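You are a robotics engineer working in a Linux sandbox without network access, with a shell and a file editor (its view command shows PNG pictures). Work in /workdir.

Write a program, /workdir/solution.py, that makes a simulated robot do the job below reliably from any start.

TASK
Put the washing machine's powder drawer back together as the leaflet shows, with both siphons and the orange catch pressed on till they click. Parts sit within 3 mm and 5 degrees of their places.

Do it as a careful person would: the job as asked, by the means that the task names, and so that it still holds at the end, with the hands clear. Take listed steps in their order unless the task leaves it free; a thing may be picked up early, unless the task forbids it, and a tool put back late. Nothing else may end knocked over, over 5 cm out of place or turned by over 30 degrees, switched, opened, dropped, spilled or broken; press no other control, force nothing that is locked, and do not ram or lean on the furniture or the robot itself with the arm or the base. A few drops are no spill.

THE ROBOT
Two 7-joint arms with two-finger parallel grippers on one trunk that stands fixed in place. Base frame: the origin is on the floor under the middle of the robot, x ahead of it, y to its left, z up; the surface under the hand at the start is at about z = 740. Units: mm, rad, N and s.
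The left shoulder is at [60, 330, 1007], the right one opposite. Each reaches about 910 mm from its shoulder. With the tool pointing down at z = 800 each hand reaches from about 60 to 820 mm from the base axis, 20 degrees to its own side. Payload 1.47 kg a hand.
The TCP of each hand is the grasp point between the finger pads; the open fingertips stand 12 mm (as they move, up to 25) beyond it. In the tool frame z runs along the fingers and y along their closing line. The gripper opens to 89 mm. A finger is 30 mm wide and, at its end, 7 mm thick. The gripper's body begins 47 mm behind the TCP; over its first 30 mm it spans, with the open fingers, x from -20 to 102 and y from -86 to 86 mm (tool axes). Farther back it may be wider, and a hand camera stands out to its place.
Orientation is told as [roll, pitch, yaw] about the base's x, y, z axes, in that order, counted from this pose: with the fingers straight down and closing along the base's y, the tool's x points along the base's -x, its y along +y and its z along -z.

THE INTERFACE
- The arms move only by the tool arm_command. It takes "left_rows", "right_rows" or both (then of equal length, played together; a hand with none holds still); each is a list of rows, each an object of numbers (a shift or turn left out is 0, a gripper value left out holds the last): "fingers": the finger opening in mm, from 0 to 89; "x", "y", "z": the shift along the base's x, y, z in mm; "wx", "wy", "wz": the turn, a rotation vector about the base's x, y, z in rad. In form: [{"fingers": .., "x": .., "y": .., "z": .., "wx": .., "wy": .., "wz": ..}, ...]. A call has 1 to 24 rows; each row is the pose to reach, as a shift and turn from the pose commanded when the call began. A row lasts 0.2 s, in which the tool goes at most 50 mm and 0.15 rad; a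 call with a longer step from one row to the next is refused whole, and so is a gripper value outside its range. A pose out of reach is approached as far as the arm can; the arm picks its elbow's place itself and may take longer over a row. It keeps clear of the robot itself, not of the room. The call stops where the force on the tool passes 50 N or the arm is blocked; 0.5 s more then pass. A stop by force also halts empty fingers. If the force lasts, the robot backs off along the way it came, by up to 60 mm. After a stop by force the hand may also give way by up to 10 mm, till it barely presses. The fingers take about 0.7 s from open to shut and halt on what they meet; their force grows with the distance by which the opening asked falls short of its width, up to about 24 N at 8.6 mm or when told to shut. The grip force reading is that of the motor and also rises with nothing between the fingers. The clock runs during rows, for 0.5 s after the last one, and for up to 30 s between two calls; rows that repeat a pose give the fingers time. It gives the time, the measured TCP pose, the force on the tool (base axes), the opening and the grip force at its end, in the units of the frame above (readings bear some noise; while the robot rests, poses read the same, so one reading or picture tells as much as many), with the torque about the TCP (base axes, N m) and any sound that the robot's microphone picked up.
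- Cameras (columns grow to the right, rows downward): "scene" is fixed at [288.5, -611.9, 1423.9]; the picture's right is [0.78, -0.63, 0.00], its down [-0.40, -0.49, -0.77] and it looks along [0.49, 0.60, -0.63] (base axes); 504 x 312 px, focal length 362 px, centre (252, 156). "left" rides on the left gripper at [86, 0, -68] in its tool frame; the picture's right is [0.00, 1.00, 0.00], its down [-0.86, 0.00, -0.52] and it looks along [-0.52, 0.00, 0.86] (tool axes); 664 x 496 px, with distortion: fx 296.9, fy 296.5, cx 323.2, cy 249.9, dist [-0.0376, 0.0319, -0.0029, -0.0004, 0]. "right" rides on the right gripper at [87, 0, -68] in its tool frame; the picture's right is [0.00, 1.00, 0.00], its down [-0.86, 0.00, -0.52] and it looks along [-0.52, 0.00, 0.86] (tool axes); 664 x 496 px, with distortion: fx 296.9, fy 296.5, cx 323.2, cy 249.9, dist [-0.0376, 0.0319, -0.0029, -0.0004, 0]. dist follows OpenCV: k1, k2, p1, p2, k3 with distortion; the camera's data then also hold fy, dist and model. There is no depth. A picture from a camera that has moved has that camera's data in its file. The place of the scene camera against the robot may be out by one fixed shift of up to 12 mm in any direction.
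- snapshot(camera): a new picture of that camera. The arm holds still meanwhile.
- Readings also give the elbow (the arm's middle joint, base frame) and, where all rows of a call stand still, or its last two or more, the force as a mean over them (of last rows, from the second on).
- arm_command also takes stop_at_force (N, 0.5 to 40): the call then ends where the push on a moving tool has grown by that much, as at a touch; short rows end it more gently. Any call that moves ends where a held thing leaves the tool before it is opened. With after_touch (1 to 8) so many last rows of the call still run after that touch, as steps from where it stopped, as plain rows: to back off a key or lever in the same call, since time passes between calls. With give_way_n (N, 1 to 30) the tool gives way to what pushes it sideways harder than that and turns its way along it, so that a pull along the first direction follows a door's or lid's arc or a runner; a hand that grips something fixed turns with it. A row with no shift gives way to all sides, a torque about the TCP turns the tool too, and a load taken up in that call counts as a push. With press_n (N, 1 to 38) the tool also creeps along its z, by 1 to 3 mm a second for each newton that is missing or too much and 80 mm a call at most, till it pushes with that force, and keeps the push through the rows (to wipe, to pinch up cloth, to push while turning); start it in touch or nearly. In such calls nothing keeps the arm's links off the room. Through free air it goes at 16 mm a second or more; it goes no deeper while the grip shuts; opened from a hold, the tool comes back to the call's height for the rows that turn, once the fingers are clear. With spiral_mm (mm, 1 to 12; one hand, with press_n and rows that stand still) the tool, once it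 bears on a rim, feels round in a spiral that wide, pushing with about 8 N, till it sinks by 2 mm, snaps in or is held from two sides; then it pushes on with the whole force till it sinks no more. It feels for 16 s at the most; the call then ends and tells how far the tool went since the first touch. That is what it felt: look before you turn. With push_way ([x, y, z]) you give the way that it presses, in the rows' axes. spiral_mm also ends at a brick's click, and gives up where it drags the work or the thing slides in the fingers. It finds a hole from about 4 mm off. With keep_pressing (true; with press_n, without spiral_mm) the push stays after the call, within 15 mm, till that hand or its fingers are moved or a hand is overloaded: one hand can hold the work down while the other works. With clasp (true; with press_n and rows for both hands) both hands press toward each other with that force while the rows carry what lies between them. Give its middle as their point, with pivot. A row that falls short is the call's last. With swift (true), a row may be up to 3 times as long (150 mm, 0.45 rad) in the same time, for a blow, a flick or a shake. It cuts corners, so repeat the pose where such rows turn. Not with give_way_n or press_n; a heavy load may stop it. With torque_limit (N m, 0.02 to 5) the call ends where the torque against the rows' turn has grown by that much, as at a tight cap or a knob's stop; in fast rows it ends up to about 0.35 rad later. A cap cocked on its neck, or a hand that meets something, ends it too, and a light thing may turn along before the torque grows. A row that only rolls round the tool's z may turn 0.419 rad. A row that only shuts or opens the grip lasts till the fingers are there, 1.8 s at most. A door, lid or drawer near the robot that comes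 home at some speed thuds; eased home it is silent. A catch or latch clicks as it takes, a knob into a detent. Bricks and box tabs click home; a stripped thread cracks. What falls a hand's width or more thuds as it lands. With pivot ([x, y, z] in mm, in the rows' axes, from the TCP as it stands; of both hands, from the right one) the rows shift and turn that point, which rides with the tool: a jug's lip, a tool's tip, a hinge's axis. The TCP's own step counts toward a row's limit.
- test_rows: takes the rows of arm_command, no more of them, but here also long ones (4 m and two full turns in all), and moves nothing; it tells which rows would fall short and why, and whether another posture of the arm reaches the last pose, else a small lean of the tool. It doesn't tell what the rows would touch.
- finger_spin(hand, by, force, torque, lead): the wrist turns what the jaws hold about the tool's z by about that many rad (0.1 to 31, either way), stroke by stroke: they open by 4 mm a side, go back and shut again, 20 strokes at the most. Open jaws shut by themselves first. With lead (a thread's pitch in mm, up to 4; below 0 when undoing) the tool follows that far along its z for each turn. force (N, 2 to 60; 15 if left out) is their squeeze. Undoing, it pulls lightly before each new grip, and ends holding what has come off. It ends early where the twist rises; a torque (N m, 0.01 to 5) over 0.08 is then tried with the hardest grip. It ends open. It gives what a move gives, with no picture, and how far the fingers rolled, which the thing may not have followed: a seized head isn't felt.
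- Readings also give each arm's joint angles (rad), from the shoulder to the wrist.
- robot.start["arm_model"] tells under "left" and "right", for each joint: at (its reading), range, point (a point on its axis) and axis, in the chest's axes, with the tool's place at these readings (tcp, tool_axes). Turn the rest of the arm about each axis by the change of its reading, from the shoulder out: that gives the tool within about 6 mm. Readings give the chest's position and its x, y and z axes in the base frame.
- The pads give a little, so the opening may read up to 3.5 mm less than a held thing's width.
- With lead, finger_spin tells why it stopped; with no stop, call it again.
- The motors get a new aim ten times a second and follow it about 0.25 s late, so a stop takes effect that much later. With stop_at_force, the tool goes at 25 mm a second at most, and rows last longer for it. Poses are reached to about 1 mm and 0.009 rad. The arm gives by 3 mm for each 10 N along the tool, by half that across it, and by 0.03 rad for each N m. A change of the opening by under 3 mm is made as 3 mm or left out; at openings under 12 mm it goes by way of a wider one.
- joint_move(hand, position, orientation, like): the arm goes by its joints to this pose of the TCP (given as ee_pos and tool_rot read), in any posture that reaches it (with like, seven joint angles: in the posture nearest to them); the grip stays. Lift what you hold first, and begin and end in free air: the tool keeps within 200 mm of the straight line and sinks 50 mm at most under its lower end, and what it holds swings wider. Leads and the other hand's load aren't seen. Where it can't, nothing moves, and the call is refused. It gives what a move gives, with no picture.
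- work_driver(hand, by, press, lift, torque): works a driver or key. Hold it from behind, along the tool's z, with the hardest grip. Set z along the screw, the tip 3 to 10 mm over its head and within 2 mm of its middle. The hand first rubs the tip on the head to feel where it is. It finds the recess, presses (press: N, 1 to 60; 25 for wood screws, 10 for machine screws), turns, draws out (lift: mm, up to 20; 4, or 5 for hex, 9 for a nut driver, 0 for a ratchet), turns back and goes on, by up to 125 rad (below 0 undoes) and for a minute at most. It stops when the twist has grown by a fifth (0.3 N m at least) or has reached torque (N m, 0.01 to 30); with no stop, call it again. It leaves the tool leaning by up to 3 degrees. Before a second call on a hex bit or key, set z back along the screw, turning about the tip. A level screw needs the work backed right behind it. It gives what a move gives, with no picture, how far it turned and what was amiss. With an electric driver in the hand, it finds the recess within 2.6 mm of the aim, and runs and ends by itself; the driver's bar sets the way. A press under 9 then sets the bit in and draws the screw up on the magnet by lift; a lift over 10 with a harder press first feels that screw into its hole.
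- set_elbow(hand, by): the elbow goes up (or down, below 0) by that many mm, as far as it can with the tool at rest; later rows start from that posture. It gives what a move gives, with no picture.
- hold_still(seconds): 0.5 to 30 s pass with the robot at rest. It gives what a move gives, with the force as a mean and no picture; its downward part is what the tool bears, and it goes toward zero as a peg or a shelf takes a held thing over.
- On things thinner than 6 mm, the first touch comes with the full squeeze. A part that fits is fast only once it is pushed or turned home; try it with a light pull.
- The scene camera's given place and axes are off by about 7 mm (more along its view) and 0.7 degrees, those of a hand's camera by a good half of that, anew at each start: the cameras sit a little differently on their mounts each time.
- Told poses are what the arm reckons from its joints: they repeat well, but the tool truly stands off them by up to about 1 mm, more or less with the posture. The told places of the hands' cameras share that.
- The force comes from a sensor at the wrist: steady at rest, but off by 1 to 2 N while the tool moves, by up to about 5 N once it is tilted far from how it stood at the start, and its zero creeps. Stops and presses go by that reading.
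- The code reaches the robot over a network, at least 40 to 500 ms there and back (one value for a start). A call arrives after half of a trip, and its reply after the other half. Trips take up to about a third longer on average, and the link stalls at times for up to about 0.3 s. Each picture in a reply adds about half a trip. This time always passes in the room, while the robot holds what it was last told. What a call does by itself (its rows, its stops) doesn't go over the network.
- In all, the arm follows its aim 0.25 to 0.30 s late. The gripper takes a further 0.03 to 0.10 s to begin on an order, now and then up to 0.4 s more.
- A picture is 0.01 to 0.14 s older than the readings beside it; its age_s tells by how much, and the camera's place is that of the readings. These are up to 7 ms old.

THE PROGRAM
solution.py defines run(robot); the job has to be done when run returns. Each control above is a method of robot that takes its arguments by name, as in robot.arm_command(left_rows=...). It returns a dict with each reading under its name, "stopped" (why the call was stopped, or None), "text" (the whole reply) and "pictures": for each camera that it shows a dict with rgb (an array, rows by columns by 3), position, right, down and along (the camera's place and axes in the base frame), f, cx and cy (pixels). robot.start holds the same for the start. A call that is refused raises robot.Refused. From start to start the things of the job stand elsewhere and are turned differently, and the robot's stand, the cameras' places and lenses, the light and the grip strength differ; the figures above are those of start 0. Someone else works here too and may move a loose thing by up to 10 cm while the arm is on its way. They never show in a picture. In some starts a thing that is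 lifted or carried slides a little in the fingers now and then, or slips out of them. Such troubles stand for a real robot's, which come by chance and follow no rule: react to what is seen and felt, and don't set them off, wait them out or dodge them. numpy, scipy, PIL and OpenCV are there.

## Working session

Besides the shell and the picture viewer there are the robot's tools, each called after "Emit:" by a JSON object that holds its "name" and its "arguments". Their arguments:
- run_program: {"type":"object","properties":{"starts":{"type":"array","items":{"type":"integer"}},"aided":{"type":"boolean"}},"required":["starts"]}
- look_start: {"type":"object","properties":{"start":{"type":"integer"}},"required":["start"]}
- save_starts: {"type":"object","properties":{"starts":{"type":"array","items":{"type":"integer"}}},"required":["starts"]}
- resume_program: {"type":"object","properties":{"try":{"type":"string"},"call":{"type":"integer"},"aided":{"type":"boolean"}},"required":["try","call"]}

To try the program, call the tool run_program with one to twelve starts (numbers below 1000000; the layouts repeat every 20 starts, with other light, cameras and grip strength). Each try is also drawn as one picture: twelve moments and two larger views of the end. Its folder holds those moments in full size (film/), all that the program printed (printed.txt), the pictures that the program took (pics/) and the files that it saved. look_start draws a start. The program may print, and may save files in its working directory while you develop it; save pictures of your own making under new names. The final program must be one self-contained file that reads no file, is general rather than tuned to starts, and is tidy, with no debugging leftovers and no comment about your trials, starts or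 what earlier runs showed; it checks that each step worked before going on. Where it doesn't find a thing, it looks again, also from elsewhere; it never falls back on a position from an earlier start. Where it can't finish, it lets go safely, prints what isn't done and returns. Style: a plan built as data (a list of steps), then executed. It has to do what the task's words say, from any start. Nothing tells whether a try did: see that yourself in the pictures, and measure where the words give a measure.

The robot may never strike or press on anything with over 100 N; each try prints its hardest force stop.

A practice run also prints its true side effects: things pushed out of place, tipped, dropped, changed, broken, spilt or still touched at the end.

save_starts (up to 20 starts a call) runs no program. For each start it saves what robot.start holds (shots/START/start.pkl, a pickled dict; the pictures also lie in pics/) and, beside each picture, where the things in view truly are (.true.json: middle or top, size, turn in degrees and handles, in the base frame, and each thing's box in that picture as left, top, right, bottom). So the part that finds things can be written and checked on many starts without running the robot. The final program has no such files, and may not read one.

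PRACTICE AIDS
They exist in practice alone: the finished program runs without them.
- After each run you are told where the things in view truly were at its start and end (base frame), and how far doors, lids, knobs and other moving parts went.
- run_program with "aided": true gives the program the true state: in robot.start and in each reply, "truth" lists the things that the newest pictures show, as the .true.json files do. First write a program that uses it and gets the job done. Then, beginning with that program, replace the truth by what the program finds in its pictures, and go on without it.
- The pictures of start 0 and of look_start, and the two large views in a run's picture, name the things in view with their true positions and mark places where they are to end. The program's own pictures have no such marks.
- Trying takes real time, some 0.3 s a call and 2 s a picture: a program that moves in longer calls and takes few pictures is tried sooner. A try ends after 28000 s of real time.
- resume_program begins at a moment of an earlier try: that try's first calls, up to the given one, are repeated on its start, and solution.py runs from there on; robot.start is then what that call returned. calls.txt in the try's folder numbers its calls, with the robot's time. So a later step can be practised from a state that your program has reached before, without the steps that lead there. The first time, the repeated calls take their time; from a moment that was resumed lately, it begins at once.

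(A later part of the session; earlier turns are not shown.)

```bash
cd /workdir && cat src/30_hand.py src/40_parts.py
```

```text
# ---------------------------------------------------------------- the hands

OUT_OF_REACH = "out of reach"


class Trouble(Exception):
    """Something did not go as it should."""


class Hand:
    """One arm with its gripper, its camera and what it holds."""

    def __init__(self, robot, name):
        self.robot, self.name, self.side = robot, name, 1 if name == "left" else -1
        self.reading, self.mount_error = robot.start, np.eye(4)
        self.load, self.grip, self.snaps = None, None, 0
        self.T = self.read_pose()
        self.mounts = [inv(self.T) @ View(robot.start["pictures"][name], self).told]
        joints = np.array(robot.start["arm_model"][name]["point"]) + robot.start["chest position"]
        self.shoulder = joints[0]
        self.upper_arm, self.forearm = norm(joints[3] - joints[0]), norm(joints[5] - joints[3])
        wrist = apply(inv(self.T), joints[5])
        self.wrist_back, self.wrist_aside = -wrist[2], norm(wrist[:2])
        self.yaw = self.unwrapped_yaw(self.T)

    def read(self, what):
        return self.reading[f"{self.name}_{what}"]

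    def read_pose(self):
        return pose(self.read("ee_pos"), Rotation.from_euler("xyz", self.read("tool_rot")).as_rotvec()) @ DOWN

    @property
    def opening(self):
        return self.read("width")

    @property
    def solid(self):
        return gripper(round(self.opening), round(self.opening))

    @property
    def wound(self):
        """Whether the arm has strayed far from its posture with the elbow up."""
        return (np.abs(self.read("joint angles")[:5:2]) > (2.1, 2.1, 1.3)).any()

    @property
    def mount(self):
        """The camera's told place in the tool frame, as a mean over all pictures."""
        mounts = np.array(self.mounts)
        return pose(mounts[:, :3, 3].mean(0), Rotation.from_matrix(mounts[:, :3, :3]).mean().as_rotvec())

    # ---- the arm's posture at poses of the tool, taking the elbow to be up

    def wrist(self, T):
        along = T[..., :3, 2]
        behind = T[..., :3, 3] - self.wrist_back * along
        return behind + self.wrist_aside * unit(np.cross(along, np.cross(self.shoulder - behind, along)))

    def forearm_pose(self, T):
        wrist = self.wrist(T)
        span = norm(self.shoulder - wrist, axis=-1)
        cosine = (span ** 2 + self.forearm ** 2 - self.upper_arm ** 2) / (2 * span * self.forearm)
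        return facing(self.shoulder - wrist, (0, 0, 1), wrist) @ spin(np.arccos(cosine.clip(-1, 1)), 1)

    def spare_reach(self, T):
        return self.upper_arm + self.forearm - norm(self.wrist(T) - self.shoulder, axis=-1)

    def bearing(self, T):
        out = T[..., :3, 3] - 0.5 * self.wrist_back * T[..., :3, 2] - self.shoulder
        return np.arctan2(out[..., 1], out[..., 0])

    def wrist_roll(self, T):
        """The last joint's angle: 0 in the middle of its range, about pi at its stops."""
        return wrap(yaw_of(T @ DOWN) - self.bearing(T) - np.pi)

    def unwrapped_yaw(self, T):
        return self.bearing(T) + self.wrist_roll(T) + np.pi

    def strain(self, T, max_lean=1.1):
        """How awkward the poses are; infinite beyond the arm's range."""
        spare, lean = self.spare_reach(T), lean_of(T @ DOWN)
        roll = np.abs(self.wrist_roll(T)) + 0.7 * lean
        cost = (45 - spare).clip(0) + 3 * roll + 25 * (roll - 2.1).clip(0) + 25 * lean + 25 * lean ** 2
        return np.where((spare > 10) & (roll < 2.7) & (lean < max_lean), cost, np.inf)

    def raised(self, T, height):
        """The pose lifted to at least that height, and drawn in where it would be out of reach."""
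        T = shift(z=max(height - T[2, 3], 0)) @ T
        return pose(unit(self.shoulder - self.wrist(T)) * (1, 1, 0) * 1.2 * max(6 - self.spare_reach(T), 0)) @ T

    def aimed(self, spot, distance, yaw, slant):
        """The tool's pose whose camera looks at a spot along yaw, slant rad off straight down."""
        mount = self.mount
        T = spin(yaw) @ spin(np.arcsin(-mount[0, 2]) - slant, 1) @ DOWN
        camera = T @ mount
        T[..., :3, 3] = spot - np.asarray(distance)[..., None] * camera[..., :3, 2] - camera[..., :3, 3]
        return T

    # ---- moving

    def path(self, waypoints, step, turn_step, start=None):
        """Poses and yaws along straight lines through the waypoints, turning the way that the wrist allows."""
        T, yaw = (self.T, self.yaw) if start is None else (start, self.yaw)
        poses, yaws = [], []
        for goal in waypoints:
            nearest = yaw + wrap(yaw_of(goal @ DOWN) - yaw)
            goal_yaw = nearest if abs(nearest - yaw) < 0.1 else self.unwrapped_yaw(goal)
            lean, goal_lean = turn_of(T @ DOWN @ spin(-yaw)), turn_of(goal @ DOWN @ spin(-goal_yaw))
            way, turn = goal[:3, 3] - T[:3, 3], np.hypot(goal_yaw - yaw, norm(goal_lean - lean))
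            n = int(max(norm(way) / step, turn / turn_step)) + 1
            t = np.arange(1, n + 1)[:, None] / n
            yaws.append(yaw + t[:, 0] * (goal_yaw - yaw))
            poses.append(pose(T[:3, 3] + t * way, lean + t * (goal_lean - lean)) @ spin(yaws[-1]) @ DOWN)
            T, yaw = goal, goal_yaw
        return np.concatenate(poses), np.concatenate(yaws)

    def rows(self, poses):
        turned = [np.zeros(3)]
        for turn in turn_of(poses @ inv(self.T)):
            turned.append(min(turn, turn - 2 * np.pi * unit(turn), key=lambda r: norm(r - turned[-1])))
        table = np.hstack([poses[:, :3, 3] - self.T[:3, 3], turned[1:]])
        return [dict(zip(("x", "y", "z", "wx", "wy", "wz"), row)) for row in table.tolist()]

    def can_follow(self, waypoints):
        rows = self.rows(self.path(waypoints, 200, 0.6)[0][:24])
        return "fall short" not in self.robot.test_rows(**{f"{self.name}_rows": rows})["text"]

    def arrive(self, T, yaw):
        self.T, self.yaw = T, yaw + wrap(yaw_of(T @ DOWN) - yaw)
        if self.load:
            self.load.T = T @ inv(self.grip["G"])

    def command(self, rows, **options):
        self.reading = self.robot.arm_command(**{f"{self.name}_rows": rows}, **options)
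        self.snaps += any(word in str(self.reading.get("heard")) for word in ("snap", "click"))
        return self.reading

    def move(self, *waypoints, fingers=None, step=None, rest=0, **options):
        """Goes through the waypoints. Returns why it stopped short, or None."""
        poses, yaws = self.path(waypoints, step or (16 if self.load else 40), 0.1 if self.load else 0.13)
        poses, yaws = (np.concatenate([a, a[-1:].repeat(rest, 0)]) for a in (poses, yaws))
        for leg in np.array_split(np.arange(len(poses)), (len(poses) + 23) // 24):
            rows = self.rows(poses[leg])
            if fingers is not None:
                rows[0]["fingers"] = float(fingers)
            reply = self.command(rows, **options)
            stop = reply["stopped"] or (OUT_OF_REACH if OUT_OF_REACH in reply["text"] else None)
            if stop or "press_n" in options:
                reached = self.read_pose()
                self.arrive(reached, yaws[leg][norm(poses[leg] - reached, axis=(1, 2)).argmin()])
            else:
                self.arrive(poses[leg[-1]], yaws[leg[-1]])
            self.check_load()
            if stop:
                return stop
        return None

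    def go(self, *waypoints, **options):
        stop = self.move(*waypoints, **options)
        if stop:
            raise Trouble(f"the {self.name} hand stopped: {stop}")

    def check_load(self):
        if self.load and ("left the tool" in self.reading["text"] or self.opening < 0.4 * self.grip["width"]):
            load, self.load = self.load, None
            load.lost = True
            raise Trouble(f"the {load.name} slipped out of the {self.name} hand")

    def unfold(self, target):
        """Goes to the target by the joints, into the posture with the elbow up."""
        like = [-self.side * self.bearing(target), 0.2, 0, 1.5, 0, 1.2, self.side * self.wrist_roll(target)]
        self.reading = self.robot.joint_move(
            hand=self.name, position=target[:3, 3].tolist(), like=[float(q) for q in like],
            orientation=Rotation.from_matrix((target @ DOWN)[:3, :3]).as_euler("xyz").tolist())
        self.arrive(self.read_pose(), self.unwrapped_yaw(target))

    def set_fingers(self, opening):
        self.command([{"fingers": float(opening)}])

    def close_on(self, thing, grip):
        self.set_fingers(0)
        if not grip["width"] - min(4.5, 0.6 * grip["width"]) < self.opening < grip["width"] + 2.5:
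            self.set_fingers(grip["opening"])
            thing.lost = True
            raise Trouble(f"the {self.name} hand missed the {thing.name}")
        self.load, self.grip = thing, grip.copy()
        self.arrive(self.T, self.yaw)

    def let_go(self, back=50):
        self.load = None
        self.set_fingers(self.grip["opening"])
        self.move(self.raised(self.T @ shift(z=-back), 0), step=10)

    def look(self):
        """Takes a picture; the camera's told place also gives the tool's pose more finely than its reading."""
        view = View(self.robot.snapshot(camera=self.name)["pictures"][self.name], self)
        self.mounts.append(inv(self.read_pose()) @ view.told)
        self.arrive(view.told @ inv(self.mount), self.yaw)
        view.screens.append((self.T, Solid(finger_boxes(self.opening, margin=0.7))))
        return view


# ---------------------------------------------------------------- the things, their places and how to hold them

# G is the tool's pose in the thing's frame; the fingers come with opening and close on width.
GRIP = np.dtype([("G", float, (4, 4)), ("width", float), ("opening", float), ("cost", float)])


@dataclass(eq=False)
class Thing:
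    name: str
    shape: Shape
    colour: str
    symmetry: int = 1        # how many turns about its z leave it looking the same
    pinches: tuple = ()      # boxes of it whose opposite faces can be squeezed, each as (axis, *box)
    leeways: tuple = (16, 8)  # how much wider than those the fingers may come
    clicks: bool = False     # it has a socket underneath, by which it snaps onto a post
    stance: np.ndarray = field(default_factory=pose)  # how it stands on a level top
    faces_work: bool = False  # its back, along its y, is turned away from the drawer
    T: np.ndarray = None     # its pose when last known
    lost: bool = True        # it is no longer thought to be there
    vague: bool = True       # it has yet to be made out from close by
    sought: bool = False     # it has been looked for in vain
    views: list = field(default_factory=list)     # the latest close views of it
    failures: list = field(default_factory=list)  # the grips by which it could not be taken

    @property
    def centre(self):
        return apply(self.T, self.shape.middle)

    @cached_property
    def twins(self):
        return spin(turns(self.symmetry))

    def apart(self, T, other):
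        """How far any corner is from its place in the other pose."""
        corners = self.shape.bounds
        return norm(apply(inv(other) @ T @ self.twins, corners) - corners, axis=2).max(1).min()

    @cached_property
    def mistaken_for(self):
        """The turns about its middle that leave its outer size much the same."""
        size, middle, flips = np.ptp(self.shape.bounds, axis=0), pose(self.shape.middle), [np.eye(4)]
        for flip in middle @ pose(turn=Rotation.create_group("O").as_rotvec()) @ inv(middle):
            if np.allclose(np.abs(flip[:3, :3]) @ size, size, rtol=0.22) and min(self.apart(flip, f) for f in flips) > 1:
                flips.append(flip)
        return np.array(flips)[1:]

    def covers(self, points, margin=0.0):
        """Which points lie over or under it."""
        if self.lost:
            return np.zeros(len(points), bool)
        return (np.abs(apply(inv(self.T), points) - self.shape.middle) < self.shape.hull.halves + margin)[:, :2].all(1)

    def take_in(self, part):
        """Makes a part a piece of this thing, which changes its outline and where it can be gripped."""
        self.shape = self.shape.plus(part.shape, part.place)
        vars(self).pop("grips", None)

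    def levelled(self, T):
        """The pose with one of the thing's axes made upright, where it nearly is."""
        axis = T[:3, np.abs(T[2, :3]).argmax()]
        turn, middle = np.cross(axis, (0, 0, np.sign(axis[2]))), pose(apply(T, self.shape.middle))
        return middle @ pose(turn=turn) @ inv(middle) @ T if norm(turn) < 0.05 else T

    @cached_property
    def grips(self):
        grips = np.array([grip for axis, *box in self.pinches for grip in self.grips_on(axis, box)], GRIP)
        deeper = grips["G"] @ shift(z=1.2)
        grips = grips[for_grips(grips, lambda solid, k: self.shape.gaps(solid, deeper[k]), spare=3) > 0.1]
        turned = np.tile(grips, self.symmetry if self.symmetry > 2 else 1)
        turned["G"] = (self.twins[:len(turned) // len(grips), None] @ grips["G"]).reshape(-1, 4, 4)
        return turned

    def grips_on(self, axis, box):
        """The fingers come from all round the closing axis, more or less deep and to one side."""
        lo, hi = np.reshape(box, (3, 2)).T
        width, middle, axes = hi[axis] - lo[axis], (lo + hi) / 2, np.eye(3)
        face = np.array(list(product(*([middle[k]] if k == axis else np.linspace(lo[k], hi[k], 15) for k in range(3)))))
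        for frame in facing(axes[(axis + 1) % 3], axes[(axis + 2) % 3], middle) @ spin(turns(24), 1):
            x, _, z = apply(inv(frame), face).T
            steps = int((x.max() + 6) / 9)
            for aside, bite in product(np.arange(-steps, steps + 1) * 9, (3.4, 5, 7, 9.5, 13, 17)):
                under = np.abs(x - aside) < 14
                tip = z[under].min() + bite
                touch = under & (z < tip)
                cost = (110 / bite + 20 / (1 + norm(face[touch].std(0))) + 0.5 * abs(x[touch].mean() - aside)
                        + 0.15 * norm(face[touch].mean(0) - self.shape.middle) + 0.1 * abs(aside))
                G = frame @ shift(aside, 0, tip - tip_depth(width))
                for turned, leeway in product((G, G * (-1, -1, 1, 1)), self.leeways):
                    yield turned, width, min(width + leeway, 89), cost + 60 / leeway


@dataclass(eq=False)
class Part(Thing):
    """Its origin is under its middle as it stands in the drawer, and its axes are the drawer's."""
    tray: Thing = None
    place: tuple = ()      # its origin in the drawer's frame
    entry: float = 50.0    # the height of its origin where it first meets the drawer
    lead: float = 0.0      # how far along x it keeps from its place till it is past there
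    lies_on: tuple = ()    # the axes about which it can be tipped onto a side
    stands: bool = True    # it can be left standing without a holder
    clicked: bool = False
    fitted: bool = False

    def rests(self, level, tipped):
        """Its poses on a level top: standing or, if tipped, on a side."""
        sides = [spin(side * np.pi / 2, axis) for axis in self.lies_on for side in (-1, 1)]
        poses = (np.reshape(sides, (-1, 1, 4, 4)) @ self.twins[:12]).reshape(-1, 4, 4) if tipped else np.eye(4)[None]
        poses = poses @ pose(-self.shape.middle)
        return shift(z=level - self.shape.lowest(poses) + 0.3) @ poses


def for_grips(grips, function, spare=0):
    """Gathers function(the gripper's solid, index) over each set of grips with the same finger openings."""
    results = np.zeros(len(grips))
    for width, opening in set(zip(grips["width"], grips["opening"])):
        index = np.flatnonzero((grips["width"] == width) & (grips["opening"] == opening))
        results[index] = function(gripper(width + spare, opening), index)
    return results


def with_cost(grips, extra):
    """Those grips that are still possible after an extra cost, the best first."""
    grips = grips.copy()
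    grips["cost"] += extra
    return grips[cheapest(grips["cost"])]


def cheapest(costs, count=None):
    """The indices of the lowest finite costs, in order."""
    order = np.argsort(costs, axis=None)[:count]
    return np.unravel_index(order[np.isfinite(costs.flat[order])], costs.shape)


def make_drawer():
    bare_walls = ((-85, -63.5), (15, -63.5), (85, -63.5), (90, 0), (90, 63.5), (-93, 63.5))
    pinches = [(1, x - 1, x + 1, y - 1.25, y + 1.25, 40, 49.7) for x, y in bare_walls]
    return Thing("powder drawer", drawer_shape(), "grey", pinches=pinches, leeways=(34,))


def make_trays():
    return [Thing("blue tray", tray_shape(110, [(x, 45, 5.5, 33.2, 18) for x in (-70, 0)]), "pale blue"),
            Thing("teal tray", tray_shape(120, [(65, 0, 13.85, 88.9, 12)]), "teal")]


def make_bystanders():
    """The things that are only to be kept clear of, each with the room it is given."""
    leaflet = Thing("leaflet", Sketch(8).block(-210, 210, 0, 3, 0, 297).shape(), "paper",
                    stance=spin(-0.47, 0), faces_work=True)
    tub = Thing("tub", Sketch(6).block(-145, 145, -110, 110, 0, 90, r=15, wall=5, floor=4).shape(), "teal", 2)
    return {leaflet: Solid([(-235, 235, -20, 60, 0, 315)]), tub: Solid([(-165, 165, -130, 130, 0, 115)])}


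def make_parts(blue_tray, teal_tray):
    """The parts in the leaflet's order."""
    plate = dict(symmetry=2, tray=blue_tray, lies_on=(1,), stands=False, pinches=(
        (0, -2, 2, -11, 11, 30, 61.4), (0, -2, 2, -29, 29, 8, 43.8), (1, -2, 2, -29.5, 29.5, 1, 43.5),
        (1, -2, 2, -11.3, 11.3, 45, 61), (2, -2, 2, 13, 29, 0.4, 43.8), (2, -2, 2, -29, -13, 0.4, 43.8)))
    siphon = dict(symmetry=24, tray=blue_tray, lies_on=(1,), entry=40, clicks=True, pinches=(
        (1, -1, 1, -10.5, 10.5, 0.3, 37.5), (2, -7, 7, -7, 7, 0.3, 37.5)))
    return [
        Part("lane divider", plate_shape(), "grey", place=(-5, LANE_Y, 4), **plate),
        Part("liquid gate", plate_shape(notch=7.2), "blue", place=(-30, -LANE_Y, 4), **plate),
        Part("softener siphon", siphon_shape(), "blue", place=(40, LANE_Y, 8), **siphon),
        Part("bleach siphon", siphon_shape(), "green", place=(-60, LANE_Y, 8), **siphon),
        Part("dosing insert", insert_shape(), "green", 2, tray=teal_tray, place=(94, -LANE_Y, 4), lead=-2, lies_on=(0, 1),
             pinches=((0, -2, 2, -12, 12, 40, 63.1), (0, -27.45, 27.45, -24, 24, 1, 39.7),
                      (1, -23, 23, -29.2, 29.2, 1, 39.7), (1, -2, 2, -12.4, 12.4, 41, 63))),
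        Part("softener lid", lid_shape(), "purple", 2, tray=teal_tray, place=(67, LANE_Y, 42.3),
             pinches=((0, -14.5, 14.5, -1, 1, 11, 24), (1, -1, 1, -14.5, 14.5, 11, 24), (1, -54, 54, -31.5, 31.5, 8, 10.8))),
        Part("release catch", catch_shape(), "orange", 2, tray=blue_tray, place=(-112, 0, 50), entry=58, lies_on=(0, 1),
             clicks=True, pinches=[(axis, -10.05, 10.05, -12, 12, 0, 13.5) for axis in range(3)]),
        Part("drawer front", front_shape(), "grey", tray=teal_tray, place=(135.7, 0, 1.5), lead=0.5, lies_on=(1,),
             stands=False, pinches=((0, -1.7, 10, -83, 83, 2, 70.8), (2, -1.7, 10, -83, 83, 1.8, 70.8))),
    ]
```

```bash
cd /workdir && sed -n 1,100p src/20_vision.py
```

```text
# ---------------------------------------------------------------- pictures

# Each colour is a stretch in the plane of log(red / green) and log(blue / green).
# The last one lies between two others and takes no pixels from them.
COLOURS = {
    "wood": ((0.09, -0.15), (0.2, -0.3)), "grey": ((0.0, -0.03), (-0.07, 0.1)),
    "pale blue": ((-0.2, 0.19), (-0.26, 0.23)), "teal": ((-0.27, 0.03), (-1.0, 0.05)),
    "blue": ((-0.1, 0.29), (-1.2, 0.85)), "green": ((-0.25, -0.17), (-1.6, -1.1)),
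    "purple": ((0.07, 0.22), (0.5, 0.95)), "orange": ((0.35, -0.45), (0.75, -1.3)),
    "yellow": ((0.12, -0.55), (0.3, -1.6)), "paper": ((-0.03, 0.04), (0.06, -0.09)),
}


class View:
    """One picture, rid of its lens's distortion, with what may hide things in it."""

    def __init__(self, picture, hand):
        self.hand, self.screens, self.told = hand, [], np.eye(4)
        self.told[:3] = np.transpose([picture[key] for key in ("right", "down", "along", "position")])
        self.told = pose(self.told[:3, 3], turn_of(self.told))
        self.focal, self.centre = picture["f"], np.array([picture["cx"], picture["cy"]])
        self.size = np.array(picture["rgb"].shape[1::-1])
        lens, pinhole = (np.array([[self.focal, 0, self.centre[0]], [0, fy, self.centre[1]], [0, 0, 1.0]])
                         for fy in (picture.get("fy", self.focal), self.focal))
        maps = cv2.initUndistortRectifyMap(lens, np.array(picture.get("dist", np.zeros(5)), float), None, pinhole,
                                           tuple(self.size), cv2.CV_32FC1)
        self.image = cv2.GaussianBlur(sample(picture["rgb"].astype(np.float32), np.dstack(maps)), (0, 0), 0.6).clip(0, 255)

    @property
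    def camera(self):
        return self.told @ self.hand.mount_error

    def pixels(self, C):
        """Projects points given in the camera's frame."""
        return C[..., :2] / np.maximum(C[..., 2:], 1.0) * self.focal + self.centre

    def inside(self, uv):
        return ((uv > 6) & (uv < self.size - 7)).all(-1)

    def cells(self, uv):
        """Row and column of the nearest pixel."""
        return tuple((uv[..., k] + 0.5).clip(0, self.size[k] - 1).astype(int) for k in (1, 0))

    def at(self, image, points):
        """An image's values where points of the base frame appear in it."""
        return image[self.cells(self.pixels(apply(inv(self.camera), points)))]

    def shows(self, points, screens=()):
        """Which points of the base frame lie in the picture with nothing before them."""
        camera = self.camera
        shown = self.inside(self.pixels(apply(inv(camera), points)))
        for T, solid in (*self.screens, *screens):
            back = inv(T)
            shown[shown] = ~solid.hides(apply(back, camera[:3, 3]), apply(back, points[shown]))
        return shown

    @cached_property
    def masks(self):
        """For each of COLOURS, the pixels nearest to it, with the light's tint taken from the wooden top."""
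        logs = np.log(self.image + 4)
        chroma = logs[..., ::2] - logs[..., 1:2]
        wood = (np.abs(chroma - (0.14, -0.22)) < 0.11).all(2) & (self.image[..., 1] > 90)
        chroma -= (np.median(chroma[wood], 0) if wood.mean() > 0.03 else np.array([0.14, -0.22])) - (0.105, -0.17)
        distances = []
        for a, b in np.array(list(COLOURS.values()), np.float32):
            t = ((chroma - a) @ (b - a) / ((b - a) @ (b - a))).clip(0, 1)
            distances.append(norm(chroma - a - t[..., None] * (b - a), axis=2))
        return dict(zip(COLOURS, distances <= np.min(distances[:-1], 0)))

    @cached_property
    def contours(self):
        """The edge pixels, and which of eight directions each one faces."""
        soft = cv2.GaussianBlur(255 * (self.image / 255) ** 0.7, (0, 0), 0.6)
        dx, dy = cv2.Sobel(soft, -1, 1, 0), cv2.Sobel(soft, -1, 0, 1)
        angle = np.arctan2(2 * (dx * dy).sum(2), (dx * dx - dy * dy).sum(2)) / 2
        return cv2.Canny(soft.astype(np.uint8), 14, 28, L2gradient=True) > 0, angle * 8 / np.pi % 8

    def slopes(self, uv, normal, span):
        """How sharply the colour changes at every half pixel along each normal, span pixels to either side."""
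        line = uv[:, None] + np.arange(-span - 1, span + 1.1, 0.5)[:, None] * normal[:, None]
        aside = normal[:, None, ::-1] * (1.2, -1.2)
        colours = sum(sample(self.image, line + k * aside) for k in (-1, 0, 1)) / 3
        return norm(colours[:, 2:] - colours[:, :-2], axis=2)

    def edge_terms(self, C, along):
        """For edge points in the camera's frame: pixel, normal, pixels per mm across it, foreshortening."""
        xy = C[..., :2] / C[..., 2:]
        tangent = along[..., :2] - xy * along[..., 2:]
        length = norm(tangent, axis=-1, keepdims=True) + 1e-9
        normal = tangent[..., ::-1] / length * np.array([1, -1], C.dtype)
        gain = np.concatenate([normal, -(normal * xy).sum(-1, keepdims=True)], -1) * self.focal / C[..., 2:]
        return self.pixels(C), normal, gain, length[..., 0]

    def outline(self, shape, T, screens=()):
        """Pixel, normal, pixels per mm and place in the camera's frame of the shape's edge points that show."""
        M = inv(self.camera) @ T
        index = shape.visible(inv(M)[:3, 3])
        index = index[self.shows(apply(T, shape.lifted[index]), screens)]
        C = apply(M, shape.points[index])
        *terms, length = self.edge_terms(C, shape.along[index] @ M[:3, :3].T)
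```

```bash
cd /workdir && cat src/50_workplace.py
```

```text
# ---------------------------------------------------------------- looking about and getting about

LIKELY, SURE = 0.45, 0.58  # scores of sightings
NEARBY = (2.5, 2.5, 1.5, 0.02, 0.02, 0.06)  # how far a part may be from where it was last seen
CLEAR_Z = TABLE_Z + 77     # above everything loose, wherever it stands


class Workplace:
    """What the robot knows of the things on the table, and how it comes to know it."""

    def __init__(self, robot):
        self.robot, self.hands = robot, [Hand(robot, "left"), Hand(robot, "right")]
        self.drawer, self.trays, self.bystanders = make_drawer(), make_trays(), make_bystanders()
        self.parts = make_parts(*self.trays)
        self.overviews, self.drawer_then, self.random = [], None, np.random.default_rng(0)

    @property
    def things(self):
        return [self.drawer, *self.trays, *(part for part in self.parts if not part.fitted)]

    def goal(self, part):
        return self.drawer.T @ pose(part.place)

    def other(self, hand):
        return self.hands[hand is self.hands[0]]

    def holder(self, thing):
        return next((hand for hand in self.hands if hand.load is thing), None)

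    def known(self, *but):
        return [(thing.T, thing.shape) for thing in self.things if not thing.lost and thing not in but]

    def obstacles(self, *but):
        return self.known(*but) + [(thing.T, room) for thing, room in self.bystanders.items() if not thing.lost]

    def arm(self, hand):
        return [(hand.T, hand.solid), (hand.forearm_pose(hand.T), FOREARM)]

    def room(self, hand, poses, fingers=None):
        """At each pose of the tool: the least gap round the arm and its load, and the height of their lowest point."""
        obstacles = self.obstacles(hand.load) + self.arm(self.other(hand))
        solid = hand.solid if fingers is None else gripper(round(hand.opening), fingers)
        moving = [(solid, poses), (FOREARM, hand.forearm_pose(poses))]
        if hand.load:
            moving.append((hand.load.shape, poses @ inv(hand.grip["G"])))
        return (np.min([clearance(solid, at, obstacles) for solid, at in moving], 0),
                np.min([solid.lowest(at) for solid, at in moving], 0))

    # ---- moving through free air

    def route(self, hand, *targets, fingers=None):
        """Waypoints to the last target: up as far as is needed, across, and down. None where there is no way."""
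        height = TABLE_Z
        while height < TABLE_Z + 420:
            start, *rest = (hand.raised(T, height) for T in (hand.T, *targets))
            gap, lowest = self.room(hand, np.concatenate([[start], hand.path(rest, 20, 0.15, start)[0]]), fingers)
            if gap.min() > 8 and lowest.min() > CLEAR_Z - 1:
                waypoints = [start, *rest, targets[-1]]
                lean = max(lean_of(T @ DOWN) for T in waypoints)
                return waypoints if lean < 0.35 or hand.can_follow(waypoints) else None
            height = max(height, min(T[2, 3] for T in (start, *rest))) + max(CLEAR_Z - lowest.min(), 0 if gap.min() > 8 else 12)
        return None

    def travel(self, hand, *targets, fingers=None):
        """Goes to the last target by way of the others. Returns whether there was a way."""
        waypoints = self.route(hand, *targets, fingers=fingers)
        if waypoints:
            if fingers is not None and hand.solid.lowest(hand.T) < CLEAR_Z - 1:
                hand.go(waypoints[0])
            stop = hand.move(*waypoints, fingers=fingers, rest=1)
            if stop and stop != OUT_OF_REACH:
                raise Trouble(f"the {hand.name} hand stopped: {stop}")
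        return bool(waypoints) and not stop

    def parking(self, hand):
        y = np.mean([tray.T[1, 3] for tray in self.trays]) + 360 * hand.side
        return shift(470, y, 1020) @ spin(np.pi) @ DOWN

    def is_parked(self, hand):
        return norm(hand.T - self.parking(hand)) < 40

    def park(self, hand):
        if not self.is_parked(hand) and not self.travel(hand, self.parking(hand)):
            hand.move(hand.raised(hand.T, 1100))
            hand.unfold(self.parking(hand))
        elif hand.wound and not hand.load:
            hand.unfold(self.parking(hand))

    def make_way(self, hand):
        """Parks the other hand, and unwinds this one's arm where it needs that."""
        self.park(self.other(hand))
        if hand.wound and not hand.load:
            self.park(hand)

    def call(self, spot):
        """The free hand best placed for a spot; the other one makes way."""
        hand = min((hand for hand in self.hands if not hand.load),
                   key=lambda hand: norm((spot - hand.shoulder)[:2]) + 90 * self.is_parked(hand))
        self.make_way(hand)
        return hand

    # ---- taking pictures

    def look(self, hand):
        view, other = hand.look(), self.other(hand)
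        view.screens += [(other.T, Solid(finger_boxes(other.opening, margin=1))), *self.arm(other)]
        return view

    def look_at(self, hand, points, distance, count, *but):
        """Views of the points from directions that differ and in which little hides them."""
        centre, views, other = points.mean(0), [], self.other(hand)
        farther, yaw, slant = np.array(list(product((0, 45, 110), turns(16), (0.2, 0.5, 0.8)))).T
        poses = hand.aimed(centre, distance + farther, yaw, slant)
        eyes = (poses @ hand.mount)[:, :3, 3]
        cost = 0.4 * hand.strain(poses) + 0.3 * farther + 25 * np.abs(slant - 0.55) + self.random.uniform(0, 3, len(poses))
        gap, lowest = self.room(hand, poses, 89)
        cost[(gap < 18) | (lowest < CLEAR_Z)] = np.inf
        screens = [(inv(T), solid) for T, solid in self.known(*but) + self.arm(other)]
        for k in np.flatnonzero(np.isfinite(cost)):
            cost[k] += 70 * np.any([solid.hides(apply(M, eyes[k]), apply(M, points)) for M, solid in screens], 0).mean()
        while len(views) < count:
            k = np.argmin(cost + 3 * np.abs(hand.unwrapped_yaw(poses) - hand.yaw))
            if np.isinf(cost[k]):
                break
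            cost[k] = np.inf
            if self.travel(hand, poses[k], fingers=89):
                views.append(self.look(hand))
                angle = norm(unit(eyes - centre) - unit(eyes[k] - centre), axis=1)
                cost += 70 * np.exp(-(angle / 0.6) ** 2)
        return views

    def look_closely(self, hand, thing, count):
        points = apply(thing.T, thing.shape.filling)
        points += thing.centre - points.mean(0)
        return self.look_at(hand, points, 160 + 0.45 * thing.shape.radius, count, thing)

    def on_wood(self, points):
        """Which points of the table's plane the overviews show as bare table, or hide behind the drawer."""
        bare = np.zeros(len(points), bool)
        for view in self.overviews:
            light, wood = view.image[..., 1], view.masks["wood"]
            wood = wood & (light > 0.6 * np.median(light[wood]))
            bare |= view.shows(points) & (view.at(wood, points) | ~view.shows(points, [self.drawer_then]))
        return bare

    # ---- finding things

    def survey(self):
        """Finds the drawer, the trays and what stands about, from high above."""
        jitter = self.random.uniform(-60, 60, 3) * (1, 1, 0) if self.overviews else 0
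        free, batches = [hand for hand in self.hands if not hand.load], []
        for hand in self.hands:
            hand.go(hand.raised(hand.T, 1110))
        for hand in free:
            spots = np.array([(x, 210 * hand.side, TABLE_Z) for x in (430, 610, 790)]) + jitter
            poses = hand.aimed(spots, (460, 460, 540), np.full(3, np.pi), np.array((0.25, 0.25, -0.4)))
            hand.unfold(poses[0])
            batches.append([])
            for T in poses:
                hand.go(hand.raised(T, 0), fingers=89, rest=1)
                batches[-1].append(self.look(hand))
            hand.go(poses[0])
        self.overviews = sum(batches, [])
        for thing in (self.drawer, *self.trays, *self.bystanders):
            if thing.lost and not self.find_standing(thing, batches) and thing not in self.bystanders:
                raise Trouble(f"the {thing.name} is not to be seen")
        self.drawer_then = self.drawer.T, self.drawer.shape.hull

    def find_standing(self, thing, batches):
        region = (200, -780, TABLE_Z), (1120, 780, TABLE_Z + thing.shape.bounds[:, 2].max())
        rest = shift(z=[TABLE_Z]) @ thing.stance
        sighting = max((find(thing, views, region, self.known(thing), rest) for views in batches), key=evidence)
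        foot, yaw = sighting.T[:3, 3], yaw_of(sighting.T)
        if thing.faces_work and (self.drawer.centre - foot) @ heading(yaw + np.pi / 2) > 0:
            yaw += np.pi
        sighting.T = shift(*foot[:2]) @ spin(yaw) @ rest[0]
        return self.accept(thing, sighting, 0.34)

    def accept(self, thing, sighting, least=LIKELY):
        thing.lost = sighting.score < least or sighting.count < 50
        if not thing.lost:
            thing.T, thing.sought = self.settled(thing, sighting.T), False
        return not thing.lost

    def settled(self, thing, T):
        """The pose made level, and flush with the table or a tray, where it nearly is so."""
        T = thing.levelled(T)
        if np.abs(T[2, :3]).max() > 0.9999:
            on_tray = any(tray.covers(apply(T, thing.shape.middle)[None])[0] for tray in self.trays if tray is not thing)
            gap = thing.shape.lowest(T) - (TRAY_Z if on_tray else TABLE_Z) - 0.2
            if abs(gap) < 3.5 and (thing is self.drawer or not self.drawer.covers(apply(T, thing.shape.bounds), 3).any()):
                return shift(z=-gap) @ T
        return T

    def calibrate(self, hand):
        """Finds how the hand's camera sits on its mount, by looking at the drawer from all round."""
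        self.make_way(hand)
        views = self.look_closely(hand, self.drawer, 5)
        if not self.accept(self.drawer, calibrate(hand, self.drawer.shape, self.drawer.T, views, self.known(self.drawer)), 0.55):
            hand.mount_error = np.eye(4)
            raise Trouble("the drawer is not where it was put")

    def take_stock(self, tray):
        """Finds the parts that stand on a tray."""
        views = self.look_at(self.call(tray.centre), apply(tray.T, tray.shape.bounds), 270, 3, tray)
        self.square_up(tray, views)
        corners = apply(tray.T, tray.shape.bounds)
        for part in sorted((part for part in self.parts if part.tray is tray), key=lambda part: part.colour == "grey"):
            region = corners.min(0), corners.max(0) + (0, 0, 60)
            part.vague = not self.accept(part, find(part, views, region, self.known(part), shift(z=[TRAY_Z])), SURE)
            if part.lost:
                part.T = tray.T
        self.square_up(tray, views)

    def square_up(self, tray, views):
        """Tells which way round a tray lies, by what shows of its holders."""
        sightings = (refit(tray, T, views, (8, 8, 0.5, 0.002, 0.002, 0.04), self.known(tray)) for T in tray.T @ spin(turns(4)))
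        if not self.accept(tray, max(sightings, key=evidence), 0.38):
            raise Trouble(f"the {tray.name} has been moved")

    def update(self, views, *but):
        """Corrects the poses of the things that the views show well, and notes which are gone."""
        for thing in self.things:
            if thing.lost or thing in but or self.holder(thing):
                continue
            known, points = self.known(thing), apply(thing.T, thing.shape.lifted[::7])
            near = [view for view in views if norm(view.camera[:3, 3] - thing.centre) < 290 + thing.shape.radius / 2]
            shown = [view for view in near if view.shows(points, known).mean() > 0.4]
            if shown:
                sighting = refit(thing, thing.T, shown, (2, 2, 0.7, 0.004, 0.004, 2 / thing.shape.radius), known)
                if sighting.count > 60 and not 0.3 < sighting.score < (LIKELY if sighting.count > 600 else SURE):
                    self.accept(thing, sighting)
        for thing in (self.drawer, *self.trays):
            if thing.lost:
                raise Trouble(f"the {thing.name} has been moved")

    def seek(self, part, views, centre, reach):
        """The best sighting of a part, lying anyhow, within reach of a centre."""
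        region = (*(centre[:2] - reach), TABLE_Z), (*(centre[:2] + reach), TABLE_Z + 110)
        rests = np.concatenate([part.rests(level, tipped) for level in (TABLE_Z, TRAY_Z) for tipped in (False, True)])
        sightings = [find(part, views, region, self.known(part), rests, tumbled=True)]
        if norm((self.goal(part)[:3, 3] - centre)[:2]) < reach:
            sightings.append(refit(part, self.goal(part), views, NEARBY, self.known(part)))
        return max(sightings, key=evidence)

    def examine(self, part):
        """Makes a part out from close by, where it is thought to be. Returns whether it is there."""
        part.views = views = self.look_closely(self.call(part.centre), part, 3 if part.vague else 2)
        self.update(views, part)
        sighting = refit(part, part.T, views, NEARBY, self.known(part))
        if views and (part.vague or sighting.score < SURE):
            sighting = max(sighting, self.seek(part, views, part.centre, part.shape.radius + 20), key=evidence)
        part.vague = not self.accept(part, sighting)
        return not part.lost

    def locate(self, part, areas=12):
        """Examines a part; where it is not as last known, seeks it ever farther from there."""
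        if not part.lost and self.examine(part):
            return True
        last = np.array([*part.centre[:2], TABLE_Z + 20])
        others = np.array(list(product((400, 590, 780), np.arange(-600, 601, 200), [TABLE_Z + 20])))
        for centre in [last, last, *others[np.argsort(norm(others - last, axis=1))]][:areas]:
            views = self.look_at(self.call(centre), centre + 70 * heading(turns(8)), 270, 3)
            self.update(views, part)
            part.vague = True
            if views and self.accept(part, self.seek(part, views, centre, 130), 0.35) and self.examine(part):
                return True
        part.T, part.sought = pose(last - part.shape.middle), True
        return False
```

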